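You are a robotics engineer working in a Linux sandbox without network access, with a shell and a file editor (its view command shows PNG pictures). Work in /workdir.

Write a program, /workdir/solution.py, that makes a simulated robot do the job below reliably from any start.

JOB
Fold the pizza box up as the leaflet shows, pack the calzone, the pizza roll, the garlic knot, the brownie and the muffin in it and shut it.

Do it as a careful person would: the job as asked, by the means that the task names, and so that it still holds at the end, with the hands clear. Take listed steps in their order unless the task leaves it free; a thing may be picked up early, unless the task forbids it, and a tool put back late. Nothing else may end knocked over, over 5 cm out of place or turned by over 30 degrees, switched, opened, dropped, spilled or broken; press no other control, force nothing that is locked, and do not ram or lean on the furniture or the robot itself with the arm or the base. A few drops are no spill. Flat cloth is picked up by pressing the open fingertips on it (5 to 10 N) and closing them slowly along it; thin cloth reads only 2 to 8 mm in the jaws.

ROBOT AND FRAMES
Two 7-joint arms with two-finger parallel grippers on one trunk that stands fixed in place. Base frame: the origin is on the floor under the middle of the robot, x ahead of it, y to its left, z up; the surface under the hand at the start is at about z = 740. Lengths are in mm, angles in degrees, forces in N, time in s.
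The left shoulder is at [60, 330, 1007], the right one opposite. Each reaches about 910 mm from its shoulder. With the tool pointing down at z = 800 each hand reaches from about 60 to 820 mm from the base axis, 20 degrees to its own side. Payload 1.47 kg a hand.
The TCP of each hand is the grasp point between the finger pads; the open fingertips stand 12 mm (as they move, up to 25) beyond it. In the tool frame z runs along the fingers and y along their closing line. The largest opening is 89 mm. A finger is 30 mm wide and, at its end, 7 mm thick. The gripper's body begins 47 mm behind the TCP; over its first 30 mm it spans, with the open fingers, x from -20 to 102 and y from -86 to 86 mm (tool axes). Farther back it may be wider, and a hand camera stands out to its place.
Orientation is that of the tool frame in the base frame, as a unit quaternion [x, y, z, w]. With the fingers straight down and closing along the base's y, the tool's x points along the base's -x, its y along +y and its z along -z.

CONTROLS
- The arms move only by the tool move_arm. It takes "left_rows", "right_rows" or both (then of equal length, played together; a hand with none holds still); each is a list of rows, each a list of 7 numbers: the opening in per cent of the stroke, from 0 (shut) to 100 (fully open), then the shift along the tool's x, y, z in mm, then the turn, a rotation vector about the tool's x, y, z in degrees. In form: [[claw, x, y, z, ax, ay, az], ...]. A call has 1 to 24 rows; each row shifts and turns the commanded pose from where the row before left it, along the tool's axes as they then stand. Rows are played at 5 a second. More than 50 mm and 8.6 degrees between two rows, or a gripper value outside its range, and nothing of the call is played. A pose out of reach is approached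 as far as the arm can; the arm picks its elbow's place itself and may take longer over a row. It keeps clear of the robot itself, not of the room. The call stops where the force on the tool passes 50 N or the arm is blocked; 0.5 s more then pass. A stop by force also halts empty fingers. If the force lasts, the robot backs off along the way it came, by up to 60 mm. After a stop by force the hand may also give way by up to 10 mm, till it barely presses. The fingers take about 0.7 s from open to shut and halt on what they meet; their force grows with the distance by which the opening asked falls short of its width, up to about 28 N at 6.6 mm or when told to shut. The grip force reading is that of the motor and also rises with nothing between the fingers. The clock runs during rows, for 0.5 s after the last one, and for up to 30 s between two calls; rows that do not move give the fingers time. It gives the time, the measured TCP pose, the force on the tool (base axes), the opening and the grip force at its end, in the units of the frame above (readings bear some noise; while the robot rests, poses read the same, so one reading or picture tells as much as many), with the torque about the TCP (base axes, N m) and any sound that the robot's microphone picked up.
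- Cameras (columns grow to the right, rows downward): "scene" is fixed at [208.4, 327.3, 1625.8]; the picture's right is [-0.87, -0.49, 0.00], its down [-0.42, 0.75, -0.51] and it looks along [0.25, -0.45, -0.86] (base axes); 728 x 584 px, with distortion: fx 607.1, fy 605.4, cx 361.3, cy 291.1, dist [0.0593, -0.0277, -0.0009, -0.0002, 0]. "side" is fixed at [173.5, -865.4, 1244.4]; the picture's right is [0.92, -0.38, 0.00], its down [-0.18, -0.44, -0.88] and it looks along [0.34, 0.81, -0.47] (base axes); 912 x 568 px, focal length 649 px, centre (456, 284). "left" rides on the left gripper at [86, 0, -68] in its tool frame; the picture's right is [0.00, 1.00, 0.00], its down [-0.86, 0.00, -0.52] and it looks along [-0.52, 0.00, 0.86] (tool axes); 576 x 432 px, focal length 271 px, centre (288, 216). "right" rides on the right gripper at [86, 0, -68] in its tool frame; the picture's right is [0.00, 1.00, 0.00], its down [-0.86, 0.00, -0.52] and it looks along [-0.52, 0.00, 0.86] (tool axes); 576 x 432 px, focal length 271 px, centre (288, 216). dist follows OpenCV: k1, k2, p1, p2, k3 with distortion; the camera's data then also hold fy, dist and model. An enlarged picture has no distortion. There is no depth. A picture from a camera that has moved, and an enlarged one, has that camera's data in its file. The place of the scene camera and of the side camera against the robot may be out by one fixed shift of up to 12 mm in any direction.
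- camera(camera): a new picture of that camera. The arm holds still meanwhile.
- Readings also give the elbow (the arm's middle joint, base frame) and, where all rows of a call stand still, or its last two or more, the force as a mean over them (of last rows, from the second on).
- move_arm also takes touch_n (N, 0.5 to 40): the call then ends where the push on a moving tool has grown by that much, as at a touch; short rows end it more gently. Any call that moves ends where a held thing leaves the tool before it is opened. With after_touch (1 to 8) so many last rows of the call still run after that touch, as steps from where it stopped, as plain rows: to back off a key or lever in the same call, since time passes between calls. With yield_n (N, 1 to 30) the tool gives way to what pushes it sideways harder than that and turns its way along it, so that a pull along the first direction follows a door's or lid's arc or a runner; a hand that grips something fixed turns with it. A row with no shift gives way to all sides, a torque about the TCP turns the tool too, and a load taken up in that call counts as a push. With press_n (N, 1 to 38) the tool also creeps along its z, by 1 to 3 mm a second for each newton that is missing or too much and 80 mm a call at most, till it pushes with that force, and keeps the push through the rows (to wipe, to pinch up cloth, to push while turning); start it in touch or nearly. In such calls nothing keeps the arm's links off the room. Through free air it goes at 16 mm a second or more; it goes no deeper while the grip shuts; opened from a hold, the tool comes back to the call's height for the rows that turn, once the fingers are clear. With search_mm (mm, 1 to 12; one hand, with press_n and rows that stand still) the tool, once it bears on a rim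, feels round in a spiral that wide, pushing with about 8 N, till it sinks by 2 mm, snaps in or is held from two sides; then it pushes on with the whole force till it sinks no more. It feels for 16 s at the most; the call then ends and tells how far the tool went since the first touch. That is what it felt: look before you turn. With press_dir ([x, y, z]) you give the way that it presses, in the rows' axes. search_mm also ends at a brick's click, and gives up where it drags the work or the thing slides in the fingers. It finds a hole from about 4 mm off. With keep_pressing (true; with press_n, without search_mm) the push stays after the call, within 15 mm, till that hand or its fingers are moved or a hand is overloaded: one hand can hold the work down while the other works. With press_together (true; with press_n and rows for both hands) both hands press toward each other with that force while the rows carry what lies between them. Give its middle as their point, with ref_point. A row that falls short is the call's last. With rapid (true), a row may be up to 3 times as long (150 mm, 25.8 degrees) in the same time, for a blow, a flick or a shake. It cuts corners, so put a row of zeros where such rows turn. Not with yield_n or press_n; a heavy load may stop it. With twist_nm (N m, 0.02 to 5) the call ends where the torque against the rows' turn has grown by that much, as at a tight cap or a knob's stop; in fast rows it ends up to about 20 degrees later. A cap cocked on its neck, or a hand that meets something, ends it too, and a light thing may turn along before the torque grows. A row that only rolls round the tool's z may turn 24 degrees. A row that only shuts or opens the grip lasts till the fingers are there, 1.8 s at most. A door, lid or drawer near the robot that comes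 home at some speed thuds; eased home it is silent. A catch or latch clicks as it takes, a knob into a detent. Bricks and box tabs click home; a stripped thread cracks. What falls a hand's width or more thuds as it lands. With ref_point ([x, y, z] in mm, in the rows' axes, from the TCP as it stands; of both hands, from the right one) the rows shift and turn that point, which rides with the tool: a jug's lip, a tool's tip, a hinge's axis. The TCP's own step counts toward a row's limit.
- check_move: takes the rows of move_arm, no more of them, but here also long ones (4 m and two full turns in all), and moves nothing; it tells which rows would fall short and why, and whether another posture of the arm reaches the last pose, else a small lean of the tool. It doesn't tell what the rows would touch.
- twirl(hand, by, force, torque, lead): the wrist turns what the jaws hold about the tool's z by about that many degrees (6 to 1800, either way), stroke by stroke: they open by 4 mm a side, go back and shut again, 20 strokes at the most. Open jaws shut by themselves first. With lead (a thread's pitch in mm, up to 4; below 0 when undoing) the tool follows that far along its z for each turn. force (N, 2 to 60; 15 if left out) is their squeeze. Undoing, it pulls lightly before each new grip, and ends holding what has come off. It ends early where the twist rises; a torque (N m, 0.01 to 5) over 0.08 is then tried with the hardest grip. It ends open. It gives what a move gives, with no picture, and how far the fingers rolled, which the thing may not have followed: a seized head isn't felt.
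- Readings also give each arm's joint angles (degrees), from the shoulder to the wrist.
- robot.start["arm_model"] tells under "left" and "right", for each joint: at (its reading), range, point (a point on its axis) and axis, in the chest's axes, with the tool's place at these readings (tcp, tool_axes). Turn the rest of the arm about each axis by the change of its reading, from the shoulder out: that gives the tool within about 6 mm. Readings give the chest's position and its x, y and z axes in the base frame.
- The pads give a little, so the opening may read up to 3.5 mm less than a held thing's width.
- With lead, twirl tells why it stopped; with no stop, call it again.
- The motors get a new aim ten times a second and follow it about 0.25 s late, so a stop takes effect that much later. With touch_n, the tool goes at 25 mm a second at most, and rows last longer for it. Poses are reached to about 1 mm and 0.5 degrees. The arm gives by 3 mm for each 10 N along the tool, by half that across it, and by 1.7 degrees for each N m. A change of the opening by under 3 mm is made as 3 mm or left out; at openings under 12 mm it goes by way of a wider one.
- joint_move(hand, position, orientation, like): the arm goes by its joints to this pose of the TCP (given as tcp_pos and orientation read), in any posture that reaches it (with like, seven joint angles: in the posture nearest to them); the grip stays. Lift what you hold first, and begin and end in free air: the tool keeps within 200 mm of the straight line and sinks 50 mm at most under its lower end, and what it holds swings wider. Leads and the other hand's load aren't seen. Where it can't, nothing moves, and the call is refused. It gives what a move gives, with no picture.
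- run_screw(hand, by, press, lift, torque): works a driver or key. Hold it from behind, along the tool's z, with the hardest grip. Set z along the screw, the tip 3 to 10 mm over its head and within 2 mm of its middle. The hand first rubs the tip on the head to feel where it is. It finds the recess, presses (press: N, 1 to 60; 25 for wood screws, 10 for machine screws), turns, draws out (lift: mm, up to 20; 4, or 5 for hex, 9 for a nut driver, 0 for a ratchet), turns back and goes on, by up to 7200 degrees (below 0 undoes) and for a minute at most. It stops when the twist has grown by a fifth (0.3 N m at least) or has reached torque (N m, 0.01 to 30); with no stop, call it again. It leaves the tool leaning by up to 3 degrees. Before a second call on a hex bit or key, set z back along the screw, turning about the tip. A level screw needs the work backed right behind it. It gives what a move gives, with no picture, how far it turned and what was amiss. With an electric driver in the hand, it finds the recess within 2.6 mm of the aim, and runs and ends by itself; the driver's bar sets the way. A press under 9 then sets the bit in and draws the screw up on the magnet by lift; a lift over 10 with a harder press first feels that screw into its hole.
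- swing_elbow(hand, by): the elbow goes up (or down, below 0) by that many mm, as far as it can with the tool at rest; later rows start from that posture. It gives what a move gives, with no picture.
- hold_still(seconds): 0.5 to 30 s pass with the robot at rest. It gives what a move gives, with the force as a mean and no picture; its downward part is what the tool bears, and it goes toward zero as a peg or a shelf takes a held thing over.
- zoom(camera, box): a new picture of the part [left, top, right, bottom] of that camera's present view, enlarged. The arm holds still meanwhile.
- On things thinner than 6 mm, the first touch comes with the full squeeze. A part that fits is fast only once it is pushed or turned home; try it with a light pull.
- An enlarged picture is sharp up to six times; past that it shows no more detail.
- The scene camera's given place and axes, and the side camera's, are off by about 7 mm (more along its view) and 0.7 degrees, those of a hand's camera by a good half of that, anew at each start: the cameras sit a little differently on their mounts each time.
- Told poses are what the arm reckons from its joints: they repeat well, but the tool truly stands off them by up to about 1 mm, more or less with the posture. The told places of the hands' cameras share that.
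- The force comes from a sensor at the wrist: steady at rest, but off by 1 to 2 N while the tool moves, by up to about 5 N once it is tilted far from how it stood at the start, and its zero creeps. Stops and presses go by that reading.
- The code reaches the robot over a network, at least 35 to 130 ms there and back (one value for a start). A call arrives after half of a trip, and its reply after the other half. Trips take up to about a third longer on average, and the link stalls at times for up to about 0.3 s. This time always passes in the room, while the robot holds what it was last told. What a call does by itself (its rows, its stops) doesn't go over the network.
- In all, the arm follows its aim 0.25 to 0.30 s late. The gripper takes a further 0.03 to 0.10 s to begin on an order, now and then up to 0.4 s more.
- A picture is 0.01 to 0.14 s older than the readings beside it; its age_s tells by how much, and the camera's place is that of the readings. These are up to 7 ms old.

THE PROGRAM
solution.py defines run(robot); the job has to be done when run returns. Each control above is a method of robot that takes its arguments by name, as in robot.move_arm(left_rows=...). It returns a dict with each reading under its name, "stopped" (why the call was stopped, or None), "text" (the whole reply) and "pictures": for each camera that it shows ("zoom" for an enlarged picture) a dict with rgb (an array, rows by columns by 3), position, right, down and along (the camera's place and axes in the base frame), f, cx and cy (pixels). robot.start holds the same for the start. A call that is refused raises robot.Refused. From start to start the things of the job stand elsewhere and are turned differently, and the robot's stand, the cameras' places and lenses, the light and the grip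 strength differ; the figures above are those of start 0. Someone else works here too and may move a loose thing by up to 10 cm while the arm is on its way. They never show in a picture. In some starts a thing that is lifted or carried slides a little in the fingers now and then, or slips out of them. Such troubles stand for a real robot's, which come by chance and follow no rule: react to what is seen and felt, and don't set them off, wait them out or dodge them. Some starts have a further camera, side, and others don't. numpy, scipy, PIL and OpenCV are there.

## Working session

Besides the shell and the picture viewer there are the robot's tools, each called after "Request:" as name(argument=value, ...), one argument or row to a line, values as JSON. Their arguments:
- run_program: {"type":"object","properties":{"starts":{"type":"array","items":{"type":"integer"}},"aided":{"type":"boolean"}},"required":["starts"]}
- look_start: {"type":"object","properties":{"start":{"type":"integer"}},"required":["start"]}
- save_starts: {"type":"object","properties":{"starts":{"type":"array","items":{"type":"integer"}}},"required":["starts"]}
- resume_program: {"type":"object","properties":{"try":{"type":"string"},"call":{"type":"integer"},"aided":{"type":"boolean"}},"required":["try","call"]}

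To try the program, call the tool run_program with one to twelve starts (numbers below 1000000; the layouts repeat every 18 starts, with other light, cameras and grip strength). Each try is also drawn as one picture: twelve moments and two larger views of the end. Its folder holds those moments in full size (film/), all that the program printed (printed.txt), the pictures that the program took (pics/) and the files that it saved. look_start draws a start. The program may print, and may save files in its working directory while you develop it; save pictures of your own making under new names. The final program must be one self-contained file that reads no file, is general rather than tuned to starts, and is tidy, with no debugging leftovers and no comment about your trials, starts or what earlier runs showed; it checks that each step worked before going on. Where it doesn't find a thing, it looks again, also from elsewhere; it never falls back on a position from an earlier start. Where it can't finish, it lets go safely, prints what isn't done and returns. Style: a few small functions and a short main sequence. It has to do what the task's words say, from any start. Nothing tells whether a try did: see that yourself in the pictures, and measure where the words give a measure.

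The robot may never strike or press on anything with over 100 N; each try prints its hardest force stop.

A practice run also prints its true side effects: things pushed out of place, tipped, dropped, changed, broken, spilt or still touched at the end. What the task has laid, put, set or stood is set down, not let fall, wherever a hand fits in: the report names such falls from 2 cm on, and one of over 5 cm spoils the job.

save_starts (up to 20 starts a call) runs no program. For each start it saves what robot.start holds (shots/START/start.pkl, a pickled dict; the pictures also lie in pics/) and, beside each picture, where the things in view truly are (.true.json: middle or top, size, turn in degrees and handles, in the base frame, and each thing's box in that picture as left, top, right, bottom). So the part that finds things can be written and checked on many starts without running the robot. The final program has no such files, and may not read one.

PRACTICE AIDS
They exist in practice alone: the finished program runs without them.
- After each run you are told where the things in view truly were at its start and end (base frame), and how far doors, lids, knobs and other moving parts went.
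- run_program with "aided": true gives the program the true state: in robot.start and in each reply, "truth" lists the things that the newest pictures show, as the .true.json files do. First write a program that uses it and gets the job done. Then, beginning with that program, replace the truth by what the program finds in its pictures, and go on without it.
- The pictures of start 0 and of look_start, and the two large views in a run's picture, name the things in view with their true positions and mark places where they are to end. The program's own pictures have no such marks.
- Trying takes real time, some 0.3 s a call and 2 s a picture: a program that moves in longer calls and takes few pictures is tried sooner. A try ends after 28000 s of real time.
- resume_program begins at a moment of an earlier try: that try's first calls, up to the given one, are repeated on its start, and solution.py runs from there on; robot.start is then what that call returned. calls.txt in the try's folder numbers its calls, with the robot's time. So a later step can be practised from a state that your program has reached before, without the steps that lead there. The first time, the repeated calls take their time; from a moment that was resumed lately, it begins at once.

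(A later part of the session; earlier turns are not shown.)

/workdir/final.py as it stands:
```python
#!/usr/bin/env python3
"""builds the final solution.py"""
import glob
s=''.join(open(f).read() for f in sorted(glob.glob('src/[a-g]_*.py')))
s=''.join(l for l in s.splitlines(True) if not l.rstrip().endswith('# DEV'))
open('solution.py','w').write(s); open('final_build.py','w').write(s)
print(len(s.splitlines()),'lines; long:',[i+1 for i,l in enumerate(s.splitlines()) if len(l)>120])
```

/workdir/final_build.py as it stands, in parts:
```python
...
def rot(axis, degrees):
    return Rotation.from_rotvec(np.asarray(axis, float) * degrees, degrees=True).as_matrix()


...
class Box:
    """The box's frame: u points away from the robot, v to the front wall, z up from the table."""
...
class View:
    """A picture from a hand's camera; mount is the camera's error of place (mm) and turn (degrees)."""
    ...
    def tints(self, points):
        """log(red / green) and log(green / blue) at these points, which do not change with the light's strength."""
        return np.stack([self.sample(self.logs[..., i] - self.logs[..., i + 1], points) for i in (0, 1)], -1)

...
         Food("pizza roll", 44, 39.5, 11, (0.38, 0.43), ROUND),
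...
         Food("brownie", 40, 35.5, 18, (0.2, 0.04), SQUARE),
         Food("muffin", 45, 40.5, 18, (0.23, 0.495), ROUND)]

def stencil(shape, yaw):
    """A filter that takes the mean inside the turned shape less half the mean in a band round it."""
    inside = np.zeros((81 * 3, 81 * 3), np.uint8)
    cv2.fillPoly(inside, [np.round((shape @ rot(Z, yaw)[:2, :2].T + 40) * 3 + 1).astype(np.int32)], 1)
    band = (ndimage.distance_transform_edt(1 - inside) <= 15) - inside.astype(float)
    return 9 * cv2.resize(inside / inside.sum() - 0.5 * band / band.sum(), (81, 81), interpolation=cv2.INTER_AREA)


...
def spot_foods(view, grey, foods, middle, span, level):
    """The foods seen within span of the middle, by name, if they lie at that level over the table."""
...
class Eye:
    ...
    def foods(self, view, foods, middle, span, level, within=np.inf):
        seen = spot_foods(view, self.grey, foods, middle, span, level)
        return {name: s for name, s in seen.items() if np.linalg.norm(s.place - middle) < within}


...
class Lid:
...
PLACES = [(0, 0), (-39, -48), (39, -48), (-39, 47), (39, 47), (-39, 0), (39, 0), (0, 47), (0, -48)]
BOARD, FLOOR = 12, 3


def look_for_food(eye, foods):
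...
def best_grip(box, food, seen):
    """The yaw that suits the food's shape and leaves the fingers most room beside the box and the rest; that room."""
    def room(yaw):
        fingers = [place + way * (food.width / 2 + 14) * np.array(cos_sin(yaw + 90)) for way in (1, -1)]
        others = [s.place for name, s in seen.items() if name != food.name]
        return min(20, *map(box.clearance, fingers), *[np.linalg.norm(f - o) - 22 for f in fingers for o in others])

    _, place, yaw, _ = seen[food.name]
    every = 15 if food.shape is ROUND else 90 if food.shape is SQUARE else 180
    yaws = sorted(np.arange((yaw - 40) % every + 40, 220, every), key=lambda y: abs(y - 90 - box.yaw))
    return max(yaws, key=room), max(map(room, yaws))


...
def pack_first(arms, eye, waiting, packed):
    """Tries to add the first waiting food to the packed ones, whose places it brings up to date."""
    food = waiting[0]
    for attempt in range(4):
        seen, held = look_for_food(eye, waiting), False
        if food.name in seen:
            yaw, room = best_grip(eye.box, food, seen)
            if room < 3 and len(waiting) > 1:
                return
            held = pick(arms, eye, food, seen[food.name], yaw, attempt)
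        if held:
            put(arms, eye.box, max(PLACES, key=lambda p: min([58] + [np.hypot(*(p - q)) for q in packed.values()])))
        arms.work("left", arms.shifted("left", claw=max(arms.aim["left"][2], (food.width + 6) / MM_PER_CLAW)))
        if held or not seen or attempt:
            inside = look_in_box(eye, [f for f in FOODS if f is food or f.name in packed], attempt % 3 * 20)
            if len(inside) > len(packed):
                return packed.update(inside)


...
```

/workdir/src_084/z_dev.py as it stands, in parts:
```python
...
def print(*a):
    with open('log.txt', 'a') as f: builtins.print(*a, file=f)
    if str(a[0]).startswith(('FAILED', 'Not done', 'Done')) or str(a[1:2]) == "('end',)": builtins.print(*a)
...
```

View /workdir/v/a.png

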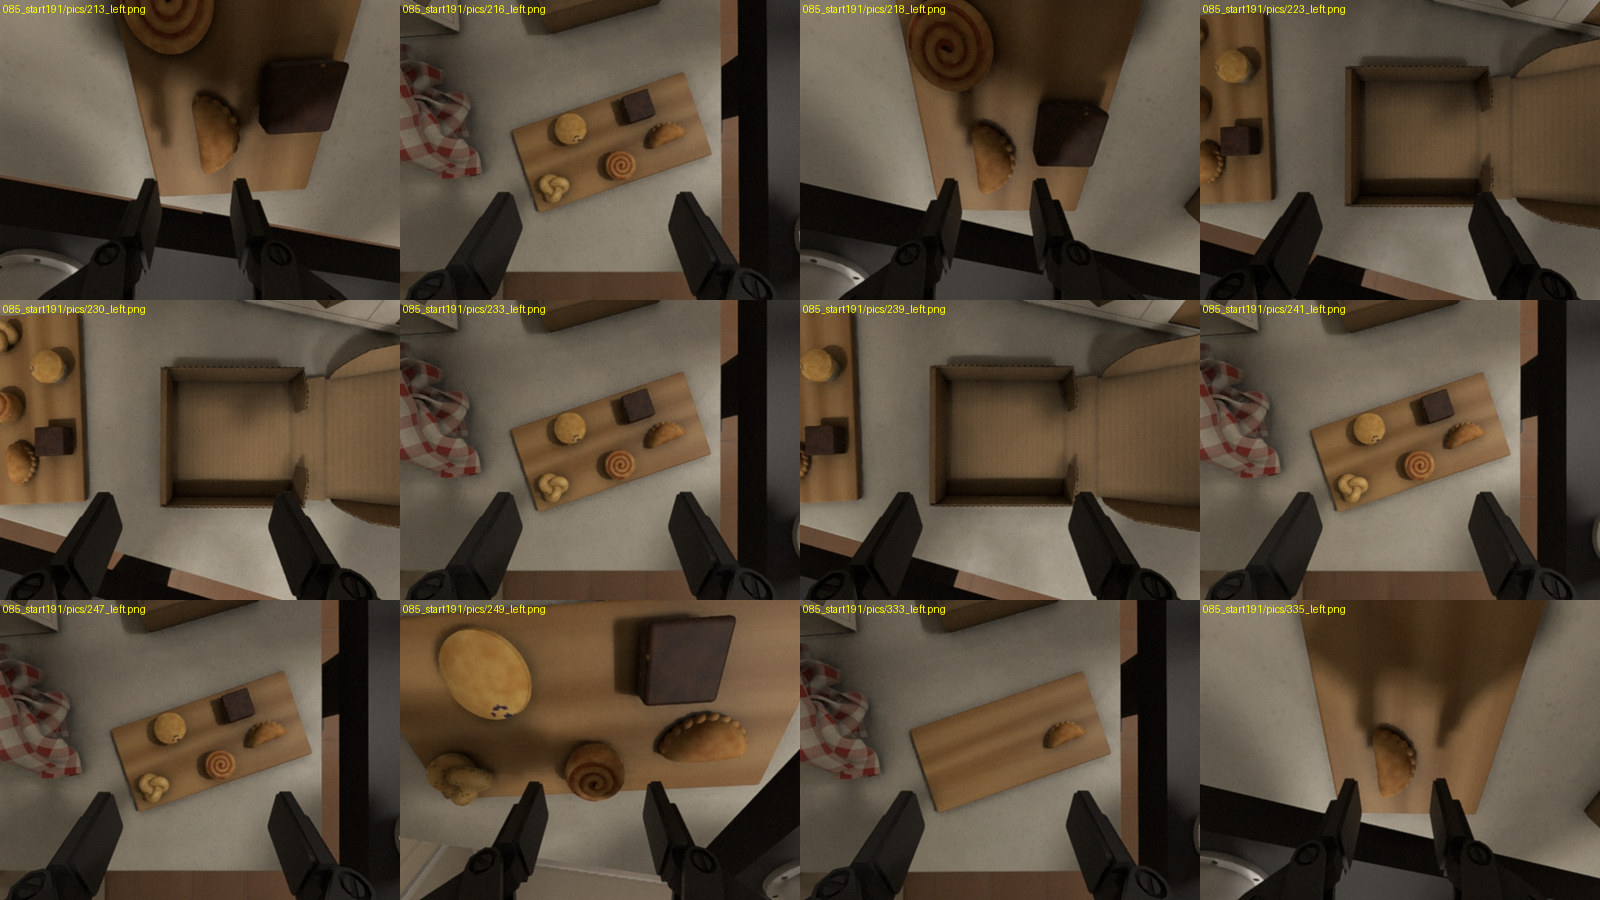

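```bash
cd /workdir && python3 - <<'E'
p='src/e_food.py'; s=open(p).read()
a=s.index("    def room(yaw):"); b=s.index("    every = 15")
s=s[:a]+'''    def room(yaw):
        fingers = place + turned(FINGERS * [1, food.width / 2 + 18], yaw)
        gaps = [-cv2.pointPolygonTest(other, tuple(point), True) for point in fingers for other in others]
        return min(12, *map(box.clearance, fingers), *gaps)

    _, place, yaw, _ = seen[food.name]
    others = [np.float32(seen[f.name].place + turned(f.shape, seen[f.name].yaw))
              for f in FOODS if f is not food and f.name in seen]
'''+s[b:]
s=s.replace("BOARD, FLOOR = 12, 3\n","BOARD, FLOOR = 12, 3\nFINGERS = np.array([(across, side) for across in np.linspace(-15, 15, 5) for side in (-1, 1)])\n")
s=s.replace("if room < 3 and len","if room < 0 and len")
open(p,'w').write(s)
p='src/b_spot.py'; s=open(p).read()
s=s.replace('''def stencil(shape, yaw):''','''def turned(shape, yaw):
    return shape @ rot(Z, yaw)[:2, :2].T


def stencil(shape, yaw):''').replace("np.round((shape @ rot(Z, yaw)[:2, :2].T + 40) * 3 + 1)","np.round((turned(shape, yaw) + 40) * 3 + 1)")
open(p,'w').write(s)
E
./final.py; cat > t_room.py <<'E'
import glob,pickle,json,numpy as np,importlib.util
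from PIL import Image
def load(f):
    sp=importlib.util.spec_from_file_location('m',f); m=importlib.util.module_from_spec(sp); sp.loader.exec_module(m); return m
new,old=load('final_build.py'),load('final_085.py')
def cmp(view,grey,foods,box,tag):
    out=[]
    for m in (old,new):
        fs=[f for n in foods for f in m.FOODS if f.name==n]
        seen=m.spot_foods(m.View(*view),grey,fs,(440,130),(190,210),12)
        if fs[0].name in seen: out.append(np.round(m.best_grip(m.Box(box,box[2]),fs[0],seen)).tolist())
    if out and (out[0][0]!=out[1][0] or out[1][1]<12): print(tag,foods[0],out)
n=0
for f in sorted(glob.glob('runs/08[04]_*/foods_*.pkl')):
    d=pickle.load(open(f,'rb'))
    if tuple(d['span'])==(190,210) and not('080_start43' in f and f[-7:]>'205'): cmp((d['picture'],d['mount']),d['grey'],d['foods'],d['box'],f[5:]); n+=1; grey=d['grey']
print(n)
for k in (216,233,241):
    j=json.load(open('runs/085_start191/pics/%d_left.json'%k)); j={a:(np.array(b) if isinstance(b,list) else b) for a,b in j.items()}
    j['rgb']=np.array(Image.open('runs/085_start191/pics/%d_left.png'%k).convert('RGB'))
    v=new.View(j,np.zeros(6)); g=np.nanmedian(v.tints(np.array([[x,60,740.] for x in range(350,550,10)])),axis=0)
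    cmp((j,np.zeros(6)),g,[f.name for f in new.FOODS],[445,-105,16],k)
E
python3 t_room.py
cat > solution.py <<'E'
def run(robot):
    robot.move_arm(left_rows=[[0,0,40,0,0,0,0]]*6)
    for cam in ('side','scene','right'):
        try: r=robot.camera(camera=cam)
        except Exception as e: continue
        print(cam,[(t['name'][10:],t['centre'],t.get('now')) for t in r.get('truth',[]) if t['name'][10:] in ('','back wall','lid')])
E
```

```text
1050 lines; long: []
080_start41/foods_193.pkl calzone [[180, 20], [180.0, 11.0]]
080_start43/foods_203.pkl calzone [[90.0, -3.0], [90.0, -13.0]]
084_start43/foods_203.pkl calzone [[90.0, -2.0], [90.0, -14.0]]
084_start43/foods_237.pkl brownie [[185.0, 18.0], [185.0, 6.0]]
78
216 calzone [[205.0, 11.0], [205.0, -2.0]]
233 calzone [[205.0, 11.0], [205.0, -2.0]]
241 calzone [[205.0, 11.0], [205.0, -2.0]]
```

Request:
resume_program(
  try="085_start191",
  call=341,
  aided=true,
)

```text
start 191: the program ran to its end; ended at 733 s after 4 calls; force stops 0; side effects: none; picture: runs/086_start191/film.png
truly, at the start (base frame, mm): pizza box middle [474.0, -133.0, 741.0], turned 159.0 degrees; calzone middle [302.0, 183.0, 764.0], turned -71.0 degrees; pizza box inside top [474.0, -134.0, 743.0], turned 159.0 degrees; pizza roll middle [398.0, 219.0, 763.0], turned -71.0 degrees; garlic knot middle [495.0, 252.0, 763.0], turned -71.0 degrees; brownie middle [373.0, 134.0, 763.0], turned -71.0 degrees; muffin middle [469.0, 167.0, 766.0], turned -71.0 degrees; pizza box right side middle [371.0, -93.0, 741.0], turned to 0.0 degrees (shut 90.0, open 0.0); bread board middle [410.0, 185.0, 746.0], turned -71.0 degrees; pizza box back wall middle [433.0, -241.0, 741.0], turned to -0.0 degrees (shut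 90.0, open 0.0); pizza box right back ear middle [330.0, -201.0, 741.0], turned to 0.0 degrees (shut 90.0, open 0.0); pizza box front wall middle [515.0, -24.0, 741.0], turned to -0.0 degrees (shut 90.0, open 0.0); pizza box left side middle [578.0, -172.0, 741.0], turned to 0.0 degrees (shut 90.0, open 0.0); pizza box right front ear middle [413.0, 17.0, 741.0], turned to -0.0 degrees (shut 90.0, open 0.0); pizza box wall top middle [524.0, -1.0, 741.0], turned to 0.0 degrees (shut 90.0, open 0.0); pizza box left back ear middle [536.0, -279.0, 741.0], turned to 0.0 degrees (shut 90.0, open 0.0)
truly, at the end (base frame, mm): pizza box middle [432.0, -74.0, 741.0], turned 175.0 degrees; calzone middle [474.0, -33.0, 755.0], turned 175.0 degrees; pizza roll middle [430.0, -75.0, 754.0], turned -91.0 degrees; garlic knot middle [387.0, -120.0, 754.0], turned -91.0 degrees; brownie middle [466.0, -129.0, 754.0], turned -96.0 degrees; muffin middle [396.0, -24.0, 757.0], turned -90.0 degrees; pizza box left lid wing middle [517.0, -85.0, 765.0], turned to 87.4 degrees (shut 90.0, open 0.0); pizza box left side middle [521.0, -83.0, 763.0], turned to 89.2 degrees (shut 90.0, open 0.0); pizza box leaflet middle [763.0, -190.0, 873.0], turned -87.0 degrees; bread board middle [410.0, 185.0, 746.0], turned -71.0 degrees; pizza box lid middle [432.0, -79.0, 782.0], turned to 92.0 degrees (shut 90.0, open 0.0); pizza box back wall middle [423.0, -168.0, 763.0], turned to 89.8 degrees (shut 90.0, open 0.0); pizza box left front ear middle [503.0, 10.0, 763.0], turned to 89.6 degrees (shut 90.0, open 0.0); pizza box wall top middle [441.0, 16.0, 785.0], turned to 74.5 degrees (shut 90.0, open 0.0); pizza box front wall middle [441.0, 19.0, 763.0], turned to 89.6 degrees (shut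 90.0, open 0.0); pizza box inner wall middle [440.0, 13.0, 765.0], turned to 104.2 degrees (shut 90.0, open 0.0)
truly, parts that move: pizza box right side turns from 90 (shut) to 0 (open) degrees: 0 at the start, 0 to 136.7 on the way, 88.3 at the end; pizza box back wall turns from 90 (shut) to 0 (open) degrees: -0 at the start, -0.1 to 89.8 on the way, 89.8 at the end; pizza box right back ear turns from 90 (shut) to 0 (open) degrees: 0 at the start, -3.4 to 156 on the way, 89.1 at the end; pizza box front wall turns from 90 (shut) to 0 (open) degrees: -0 at the start, -0.3 to 90.7 on the way, 89.6 at the end; pizza box left side turns from 90 (shut) to 0 (open) degrees: 0 at the start, 0 to 136.3 on the way, 89.2 at the end; pizza box right front ear turns from 90 (shut) to 0 (open) degrees: -0 at the start, -3.2 to 157.8 on the way, 89.6 at the end; pizza box wall top turns from 90 (shut) to 0 (open) degrees: 0 at the start, 0 to 80.9 on the way, 74.5 at the end; pizza box left back ear turns from 90 (shut) to 0 (open) degrees: 0 at the start, -4 to 157.2 on the way, 89.5 at the end
side [('', [432.0, -74.0, 741.0], None), ('', [474.0, -33.0, 755.0], None), ('', [430.0, -75.0, 754.0], None), ('', [466.0, -129.0, 754.0], None), ('', [396.0, -24.0, 757.0], None), ('lid', [432.0, -79.0, 782.0], 92.0), ('back wall', [423.0, -168.0, 763.0], 89.8)]
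scene [('', [432.0, -74.0, 741.0], None), ('', [474.0, -33.0, 755.0], None), ('', [430.0, -75.0, 754.0], None), ('', [466.0, -129.0, 754.0], None), ('', [396.0, -24.0, 757.0], None), ('lid', [432.0, -79.0, 782.0], 92.0), ('back wall', [423.0, -168.0, 763.0], 89.8)]
right [('', [432.0, -74.0, 741.0], None), ('', [474.0, -33.0, 755.0], None), ('', [430.0, -75.0, 754.0], None), ('', [466.0, -129.0, 754.0], None), ('', [396.0, -24.0, 757.0], None), ('lid', [432.0, -79.0, 782.0], 92.0), ('back wall', [423.0, -168.0, 763.0], 89.8)]
```

```bash
cd /workdir && ./final.py
```

```text
1050 lines; long: []
```

```bash
cd /workdir && sed -i 's/if room < 0 and len/if room < 2 and len/' src/e_food.py && cp -r src src_086 && ./final.py && wc -l solution.py src/*.py | tr '\n' ' ' && python3 - <<'E'
import ast,re
s=open('solution.py').read(); t=ast.parse(s)
names={}
for n in ast.walk(t):
    if isinstance(n,(ast.FunctionDef,ast.ClassDef)): names[n.name]=n
for n in t.body:
    if isinstance(n,ast.Assign):
        for x in ast.walk(n.targets[0]):
            if isinstance(x,ast.Name): names[x.id]=n
    if isinstance(n,(ast.Import,ast.ImportFrom)):
        for a in n.names: names[a.asname or a.name]=n
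print('unused',[k for k in names if len(re.findall(r'\b'+k+r'\b',s))<2])
for n in ast.walk(t):
    if isinstance(n,ast.FunctionDef):
        st={x.id for x in ast.walk(n) if isinstance(x,ast.Name) and isinstance(x.ctx,ast.Store)}|{a.arg for a in n.args.args}
        ld={x.id for x in ast.walk(n) if isinstance(x,ast.Name) and isinstance(x.ctx,ast.Load)}
        u=st-ld-{'_'}
        if u: print('unused in',n.name,u)
print('nodoc',[n.name for n in ast.walk(t) if isinstance(n,ast.FunctionDef) and not ast.get_docstring(n) and n.end_lineno-n.lineno>4])
print('long',[(n.name,n.end_lineno-n.lineno) for n in ast.walk(t) if isinstance(n,ast.FunctionDef) and n.end_lineno-n.lineno>19])
E
```

```text
1050 lines; long: []
  1050 solution.py    181 src/a_rig.py    128 src/b_see.py    117 src/b_spot.py    316 src/c_fold.py    161 src/d_lid.py    113 src/e_food.py     67 src/f_shut.py     30 src/g_main.py     89 src/z_dev.py   2252 total unused ['run']
unused in ears_left {'arms'}
nodoc ['raise_far_wall', 'raise_near_wall', 'fold_ears', 'lock_front_wall', 'fold_wing', 'fold_near_wing', 'fold_flap', 'run', 'look_from']
long [('raise_front_wall', 21), ('tuck_flap', 20), ('guide_wings', 23)]
```

```bash
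cd /workdir && ls && cat final.py && wc -l solution.py src/* && cat solution.py | sed -n 1,330p
```

```text
ev.py
ev2.py
final.py
final_085.py
final_build.py
grip.py
k1.py
k2.py
k3.py
kin.py
lg.sh
lg2.sh
mk.py
mont.py
old
pics
runs
shots
sm.sh
solution.py
src
src_045
src_048
src_072
src_079
src_080
src_084
src_086
st.sh
start0
t.py
t_room.py
tools.py
v
zm.sh
#!/usr/bin/env python3
"""builds the final solution.py"""
import glob
s=''.join(open(f).read() for f in sorted(glob.glob('src/[a-g]_*.py')))
s=''.join(l for l in s.splitlines(True) if not l.rstrip().endswith('# DEV'))
open('solution.py','w').write(s); open('final_build.py','w').write(s)
print(len(s.splitlines()),'lines; long:',[i+1 for i,l in enumerate(s.splitlines()) if len(l)>120])
  1050 solution.py
   181 src/a_rig.py
   128 src/b_see.py
   117 src/b_spot.py
   316 src/c_fold.py
   161 src/d_lid.py
   113 src/e_food.py
    67 src/f_shut.py
    30 src/g_main.py
    89 src/z_dev.py
  2252 total
"""Folds a pizza box from its flat blank, packs five pieces of food and shuts the lid."""
import re
from collections import namedtuple
from contextlib import suppress
from functools import cached_property

import cv2
import numpy as np
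from scipy import ndimage, optimize
from scipy.spatial.transform import Rotation

X, Y, Z = np.eye(3)
DOWN = np.diag([-1.0, 1.0, -1.0])
HANDS = ("left", "right")
SHOULDER = {"left": np.array([60.0, 330.0]), "right": np.array([60.0, -330.0])}
MID_YAW = {"left": 130, "right": -120}
MM_PER_CLAW = 0.887
TABLE = 740.0
OUT_OF_REACH = "out of reach"


class Failed(Exception):
    """A step could not be done."""


# ---------------------------------------------------------------- arms

def rot(axis, degrees):
    return Rotation.from_rotvec(np.asarray(axis, float) * degrees, degrees=True).as_matrix()


def cos_sin(degrees):
    return np.cos(np.radians(degrees)), np.sin(np.radians(degrees))


def join(angles):
    """Tool axes from [swing about x, swing about y, yaw], all zero when pointing down."""
    return rot([angles[0], angles[1], 0], 1) @ rot(Z, angles[2]) @ DOWN


def split(axes, near_yaw):
    """The inverse of join, with the yaw nearest to near_yaw."""
    normal = np.cross(-Z, axes[:, 2])
    size = np.linalg.norm(normal)
    swing = normal / max(size, 1e-12) * np.degrees(np.arctan2(size, -axes[2, 2]))
    flat = rot(swing, -1) @ axes @ DOWN
    yaw = np.degrees(np.arctan2(flat[1, 0], flat[0, 0]))
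    return np.r_[swing[:2], (yaw - near_yaw + 180) % 360 - 180 + near_yaw]


def tip_pose(point, axes, claw, finger=0):
    """Pose that puts the fingertips' middle (finger 0) or one pad's end (finger +-1, along tool y) at point."""
    beyond = np.interp(claw, [0, 12, 25, 50, 75, 100], [24.4, 25.1, 25.0, 23.5, 19.5, 12.2])
    return np.asarray(point) - axes @ [0, finger * claw * MM_PER_CLAW / 2, beyond], axes, claw


class Arms:
    """Moves the hands through poses (position, axes, claw) given in the base frame."""

    def __init__(self, robot):
        self.robot = robot
        self.now, self.clicks = dict(robot.start), 0
        self.aim = {h: (*self.pose(h), min(100.0, self.width(h) / MM_PER_CLAW)) for h in HANDS}

    def call(self, name, **arguments):
        reply = getattr(self.robot, name)(**arguments)
        self.now.update(reply)
        self.clicks += bool(re.search("heard:.*click", reply["text"]))
        return reply

    def pose(self, hand):
        axes = Rotation.from_quat(self.now[hand + "_orientation"]).as_matrix()
        return np.array(self.now[hand + "_tcp_pos"], float), axes

    def force(self, hand):
        return np.array(self.now[hand + "_ft_force"], float)

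    def width(self, hand):
        return self.now[hand + "_gripper_width"]

    def sync(self, hand):
        self.aim[hand] = (*self.pose(hand), self.aim[hand][2])

    def row_ends(self, ways, step, turn):
        """Cuts the ways into rows, the same number for each hand."""
        ends = {h: [self.aim[h]] for h in ways}
        for goals in zip(*ways.values()):
            legs, count = {}, 1
            for hand, (position, axes, claw) in zip(ways, goals):
                here = ends[hand][-1]
                first, last = split(here[1], MID_YAW[hand]), split(axes, MID_YAW[hand])
                if abs(last[2] - first[2]) > 335:
                    last = split(axes, first[2])
                legs[hand] = np.r_[here[0], first, here[2]], np.r_[position, last, claw]
                change = np.abs(legs[hand][1] - legs[hand][0])
                rows = max(np.linalg.norm(change[:3]) / step, (np.hypot(*change[3:5]) + change[5]) / turn)
                count = max(count, int(np.ceil(rows - 1e-6)))
            for hand, (first, last) in legs.items():
                ends[hand] += [(s[:3], join(s[3:6]), s[6]) for s in np.linspace(first, last, count + 1)[1:]]
        return ends

    def move(self, ways, step=30, turn=8, **options):
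        """Plays one way (a list of poses) per hand; returns why it was stopped, or None."""
        ends = self.row_ends(ways, step, turn)
        for begin in range(0, min(map(len, ends.values())) - 1, 24):
            parts = {h: poses[begin:begin + 25] for h, poses in ends.items()}
            rows = {h + "_rows": [row(a, b) for a, b in zip(p, p[1:])] for h, p in parts.items()}
            reply = self.call("move_arm", **rows, **options)
            self.aim.update({h: poses[-1] for h, poses in parts.items()})
            stopped = reply["stopped"] or OUT_OF_REACH * (OUT_OF_REACH in reply["text"])
            if stopped:
                at = begin + int((re.findall(r"row (\d+)", stopped) or [1])[0])
                self.aim = {h: (*self.pose(h), (ends[h][at] if h in ends else self.aim[h])[2]) for h in HANDS}
                if "left the tool" not in stopped:
                    return stopped
                return self.move({h: poses[max(1, at - 1):] for h, poses in ends.items()}, step, turn, **options)
        return None

    def work(self, hand, *poses, step=12):
        """A move in touch with the work."""
        stopped = self.move({hand: poses}, step)
        if stopped:
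            raise Failed(f"the {hand} hand was stopped: {stopped}")

    def travel(self, hand, *poses, step=40):
        """A move through free air that is checked for having arrived."""
        for way in (poses, poses[-2:], poses[-1:]):
            stopped = self.move({hand: way}, step)
            if stopped not in (None, OUT_OF_REACH):
                raise Failed(f"the {hand} hand was stopped: {stopped}")
            (position, axes), goal = self.pose(hand), poses[-1]
            turn_left = np.degrees(Rotation.from_matrix(axes.T @ goal[1]).magnitude())
            if np.linalg.norm(position - goal[0]) < 3.5 and turn_left < 1.5:
                return
            self.sync(hand)
        raise Failed(f"the {hand} hand does not reach {np.round(goal[0])}")

    def pinch(self, hand, what, *poses, step=12, within=(1.5, 7)):
        """A move with the hand shut that is checked by the opening for holding card at its end."""
        self.work(hand, *poses, step=step)
        if not within[0] < self.width(hand) < within[1]:
            raise Failed(f"the {hand} hand has no hold of {what}")

    def shifted(self, hand, by=(0, 0, 0), claw=None):
        position, axes, now = self.aim[hand]
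        return position + by, axes, now if claw is None else claw

    def touch(self, hand, by, newtons=2):
        """Moves by at most that much and tells whether something was touched."""
        return bool(self.move({hand: [self.shifted(hand, by)]}, step=4, touch_n=newtons))

    def swing_elbow(self, hand, height):
        """Lowers the elbow to that height, out of the other arm's way."""
        over = self.now[hand + "_elbow"][2] - height
        if over > 20:
            self.call("swing_elbow", hand=hand, by=-over)

    def jump(self, hand, position, axes):
        """Goes there by the joints, the left elbow up and the right one out, so that the arms clear each other."""
        reach = np.asarray(position)[:2] - SHOULDER[hand]
        azimuth, yaw = np.degrees(np.arctan2(reach[1], reach[0])), split(axes, MID_YAW[hand])[2]
        if hand == "left":
            like = [-azimuth, 0, 0, 110, 0, 70, yaw - azimuth - 180]
        else:
            like = [azimuth - 66, 59, 74, 118, -67, 63, azimuth - yaw - 137]
        try:
            self.call("joint_move", hand=hand, position=[float(x) for x in position],
                      orientation=Rotation.from_matrix(axes).as_quat().tolist(),
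                      like=np.clip(like, -170, 170).tolist())
            self.sync(hand)
        except self.robot.Refused:
            self.travel(hand, (np.array(position, float), axes, self.aim[hand][2]))


def row(start, end):
    turn = Rotation.from_matrix(start[1].T @ end[1]).as_rotvec(degrees=True)
    return [float(x) for x in (end[2], *start[1].T @ (end[0] - start[0]), *turn)]


# ---------------------------------------------------------------- seeing the box

class Box:
    """The box's frame: u points away from the robot, v to the front wall, z up from the table."""

    def __init__(self, centre, yaw, tilt=0):
        """With a tilt, the box is tipped up on its front edge."""
        self.yaw, self.axes = yaw, rot(Z, yaw) @ rot(X, -tilt)
        self.centre = np.array([*centre[:2], TABLE]) + (rot(Z, yaw) - self.axes) @ (95.5 * Y)

    def at(self, u, v, z):
        return self.centre + self.axes @ [u, v, z]

    def local(self, point):
        return self.axes.T @ (np.asarray(point) - self.centre)

    def clearance(self, place):
        """How far the place (x, y) lies outside the walls."""
        return np.max(np.abs(self.local([*place, TABLE])[:2]) - [91, 96])


def outline(z, *segments):
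    """Pairs of a point (u, v, z) and its outward normal along these edges of the far half and their mirror images."""
    half = []
    for u0, v0, u1, v1 in segments:
        length = np.hypot(u1 - u0, v1 - v0)
        normal = (v0 - v1) / length, (u1 - u0) / length, 0
        half += [(point, normal) for point in np.linspace((u0, v0, z), (u1, v1, z), int(length / 7) + 1)]
    return np.r_[half, np.multiply(half, [-1, 1, 1])]


BLANK = outline(2, (4, 183, 27, 183), (36, 186, 59, 186), (68, 183, 78, 183), (81.8, 179, 84.1, 150),
                (95, 145.5, 115, 145.5), (119, 143, 126.7, 128.5), (128, 122, 128, 96), (130, 87, 130, -87),
                (128, -96, 128, -117), (126.7, -123.3, 119, -140), (117.5, -188, 117.5, -290),
                (77, -318, 67.5, -345), (62, -348, 4, -348))
NEAR_HALF = BLANK[BLANK[:, 0, 0] < 89]
RIM = outline(45, (4, 96, 82, 96), (90.5, 86, 90.5, -80))


class View:
    """A picture from a hand's camera; mount is the camera's error of place (mm) and turn (degrees)."""

    def __init__(self, picture, mount):
        told = np.column_stack([picture[name] for name in ("right", "down", "along")])
        self.position, self.axes = picture["position"] + told @ mount[:3], told @ rot(mount[3:], 1)
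        self.picture = picture

    @cached_property
    def logs(self):
        return np.log(cv2.GaussianBlur(self.picture["rgb"].astype(np.float32), (0, 0), 1.0) + 4)

    def pixels(self, points):
        seen = (points - self.position) @ self.axes
        middle = np.array([self.picture["cx"], self.picture["cy"]]) - 0.5
        return seen[..., :2] / np.maximum(seen[..., 2:], 1) * self.picture["f"] + middle

    def sample(self, field, points):
        """The values of a picture-sized field at these points in the room; NaN outside the picture."""
        columns, rows = np.moveaxis(self.pixels(points), -1, 0)
        return ndimage.map_coordinates(field, [rows, columns], order=1, cval=np.nan)

    def tints(self, points):
        """log(red / green) and log(green / blue) at these points, which do not change with the light's strength."""
        return np.stack([self.sample(self.logs[..., i] - self.logs[..., i + 1], points) for i in (0, 1)], -1)

    def light(self, points):
        """The log of the brightness at these points over their median's."""
        logs = self.sample(self.logs[..., 0], points)
        return np.nan_to_num(logs - np.nanmedian(logs))

    def brownness(self):
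        """High on card, low on the table, NaN on the black fingers."""
        red, _, blue = cv2.GaussianBlur(self.picture["rgb"].astype(np.float32), (0, 0), 0.8).transpose(2, 0, 1)
        return np.where(red > 0.3 * np.median(red), (red - blue) / (red + blue + 10), np.nan)


def placed(pose, points):
    """Points of the box's frame in the room, for the box's pose (x, y, yaw)."""
    return points @ rot(Z, pose[2]).T + [pose[0], pose[1], TABLE]


def rough_pose(view, shape, guess, span):
    """The pose within span (mm, degrees) of the guess with most brown inside the outline and least outside."""
    field, (points, normals) = view.brownness(), shape[::2].swapaxes(0, 1)
    steps = np.arange(-span[0], span[0] + 1, 7)
    shifts = np.stack(np.meshgrid(steps, steps, [0]), -1).reshape(-1, 1, 3)
    best = []
    for yaw in guess[2] + np.arange(-span[1], span[1] + 1, 3):
        inside, outside = (view.sample(field, placed((*guess[:2], yaw), points + by * normals) + shifts)
                           for by in (-8, 8))
        scores = np.nansum(np.clip(inside - outside, -0.15, 0.15), axis=1)
        best.append((scores.max(), *(guess[:2] + shifts[scores.argmax(), 0, :2]), yaw))
    return np.array(max(best)[1:])


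def edge_points(view, shape, pose, reach):
    """The outline's points with an edge of card within reach, that edge's pixels, and the normals there per mm."""
    points, normals = shape.swapaxes(0, 1)
    offsets = np.arange(-reach - 2, reach + 2.01, 0.25)
    profiles = view.sample(view.brownness(), placed(pose, points[:, None] + offsets[:, None] * normals[:, None]))
    falls = np.nan_to_num(profiles[:, :-16] - profiles[:, 16:])
    weights = np.maximum(falls - 0.6 * falls.max(axis=1, keepdims=True), 0) + 1e-9
    offset = weights @ offsets[8:-8] / weights.sum(axis=1)
    good = (falls.max(axis=1) > 0.09) & np.isfinite(profiles).all(axis=1)
    found, aside, beyond = (view.pixels(placed(pose, points + offset[:, None] * normals + by))[good]
                            for by in (0, np.cross(Z, normals), normals))
    across = (aside - found)[:, ::-1] * [1, -1]
    return points[good], found, across / np.sum(across * (beyond - found), axis=1, keepdims=True)


def fit_pose(pictures, shape, pose, mount, calibrate):
    """Fits the outline to the pictures' edges. Gives the pose, the mount and the least share of it that was seen."""
    def misses(values):
        return [np.sum((View(picture, mount + values[3:]).pixels(placed(values[:3], points)) - found) * across, axis=1)
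                for picture, (points, found, across) in zip(pictures, edges)]

    def costs(values):
        return np.r_[reach / 5 * np.arctan(np.concatenate(misses(values)) * 5 / reach), values[3:] * stiffness]

    stiffness = np.array([0.6, 0.6, 0.25, 10, 10, 20]) if calibrate else 100
    values = np.r_[pose, np.zeros(6)]
    for reach in (16, 8, 4):
        edges = [edge_points(View(picture, mount + values[3:]), shape, values[:3], reach) for picture in pictures]
        values = optimize.least_squares(costs, values).x
    share = min(np.sum(np.abs(miss) < 1.5) for miss in misses(values)) / len(shape)
    return values[:3], mount + values[3:], share


# ---------------------------------------------------------------- seeing the food

Food = namedtuple("Food", "name width gap waist tint shape")
Sighting = namedtuple("Sighting", "score place yaw level")
ARC = np.column_stack(cos_sin(np.arange(0, 361, 15)))
HALF_MOON, SQUARE, ROUND = ARC[:13] * [29, -29] + [0, 14.5], ARC[3::6] * 28, ARC * 22
FOODS = [Food("calzone", 28, 25.7, 7, (0.30, 0.45), HALF_MOON),
         Food("pizza roll", 44, 39.5, 11, (0.38, 0.43), ROUND),
         Food("garlic knot", 42, 39.1, 12, (0.205, 0.425), ROUND),
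         Food("brownie", 40, 35.5, 18, (0.2, 0.04), SQUARE),
         Food("muffin", 45, 40.5, 18, (0.23, 0.495), ROUND)]


def turned(shape, yaw):
    return shape @ rot(Z, yaw)[:2, :2].T


def stencil(shape, yaw):
    """A filter that takes the mean inside the turned shape less half the mean in a band round it."""
    inside = np.zeros((81 * 3, 81 * 3), np.uint8)
    cv2.fillPoly(inside, [np.round((turned(shape, yaw) + 40) * 3 + 1).astype(np.int32)], 1)
    band = (ndimage.distance_transform_edt(1 - inside) <= 15) - inside.astype(float)
    return 9 * cv2.resize(inside / inside.sum() - 0.5 * band / band.sum(), (81, 81), interpolation=cv2.INTER_AREA)
```

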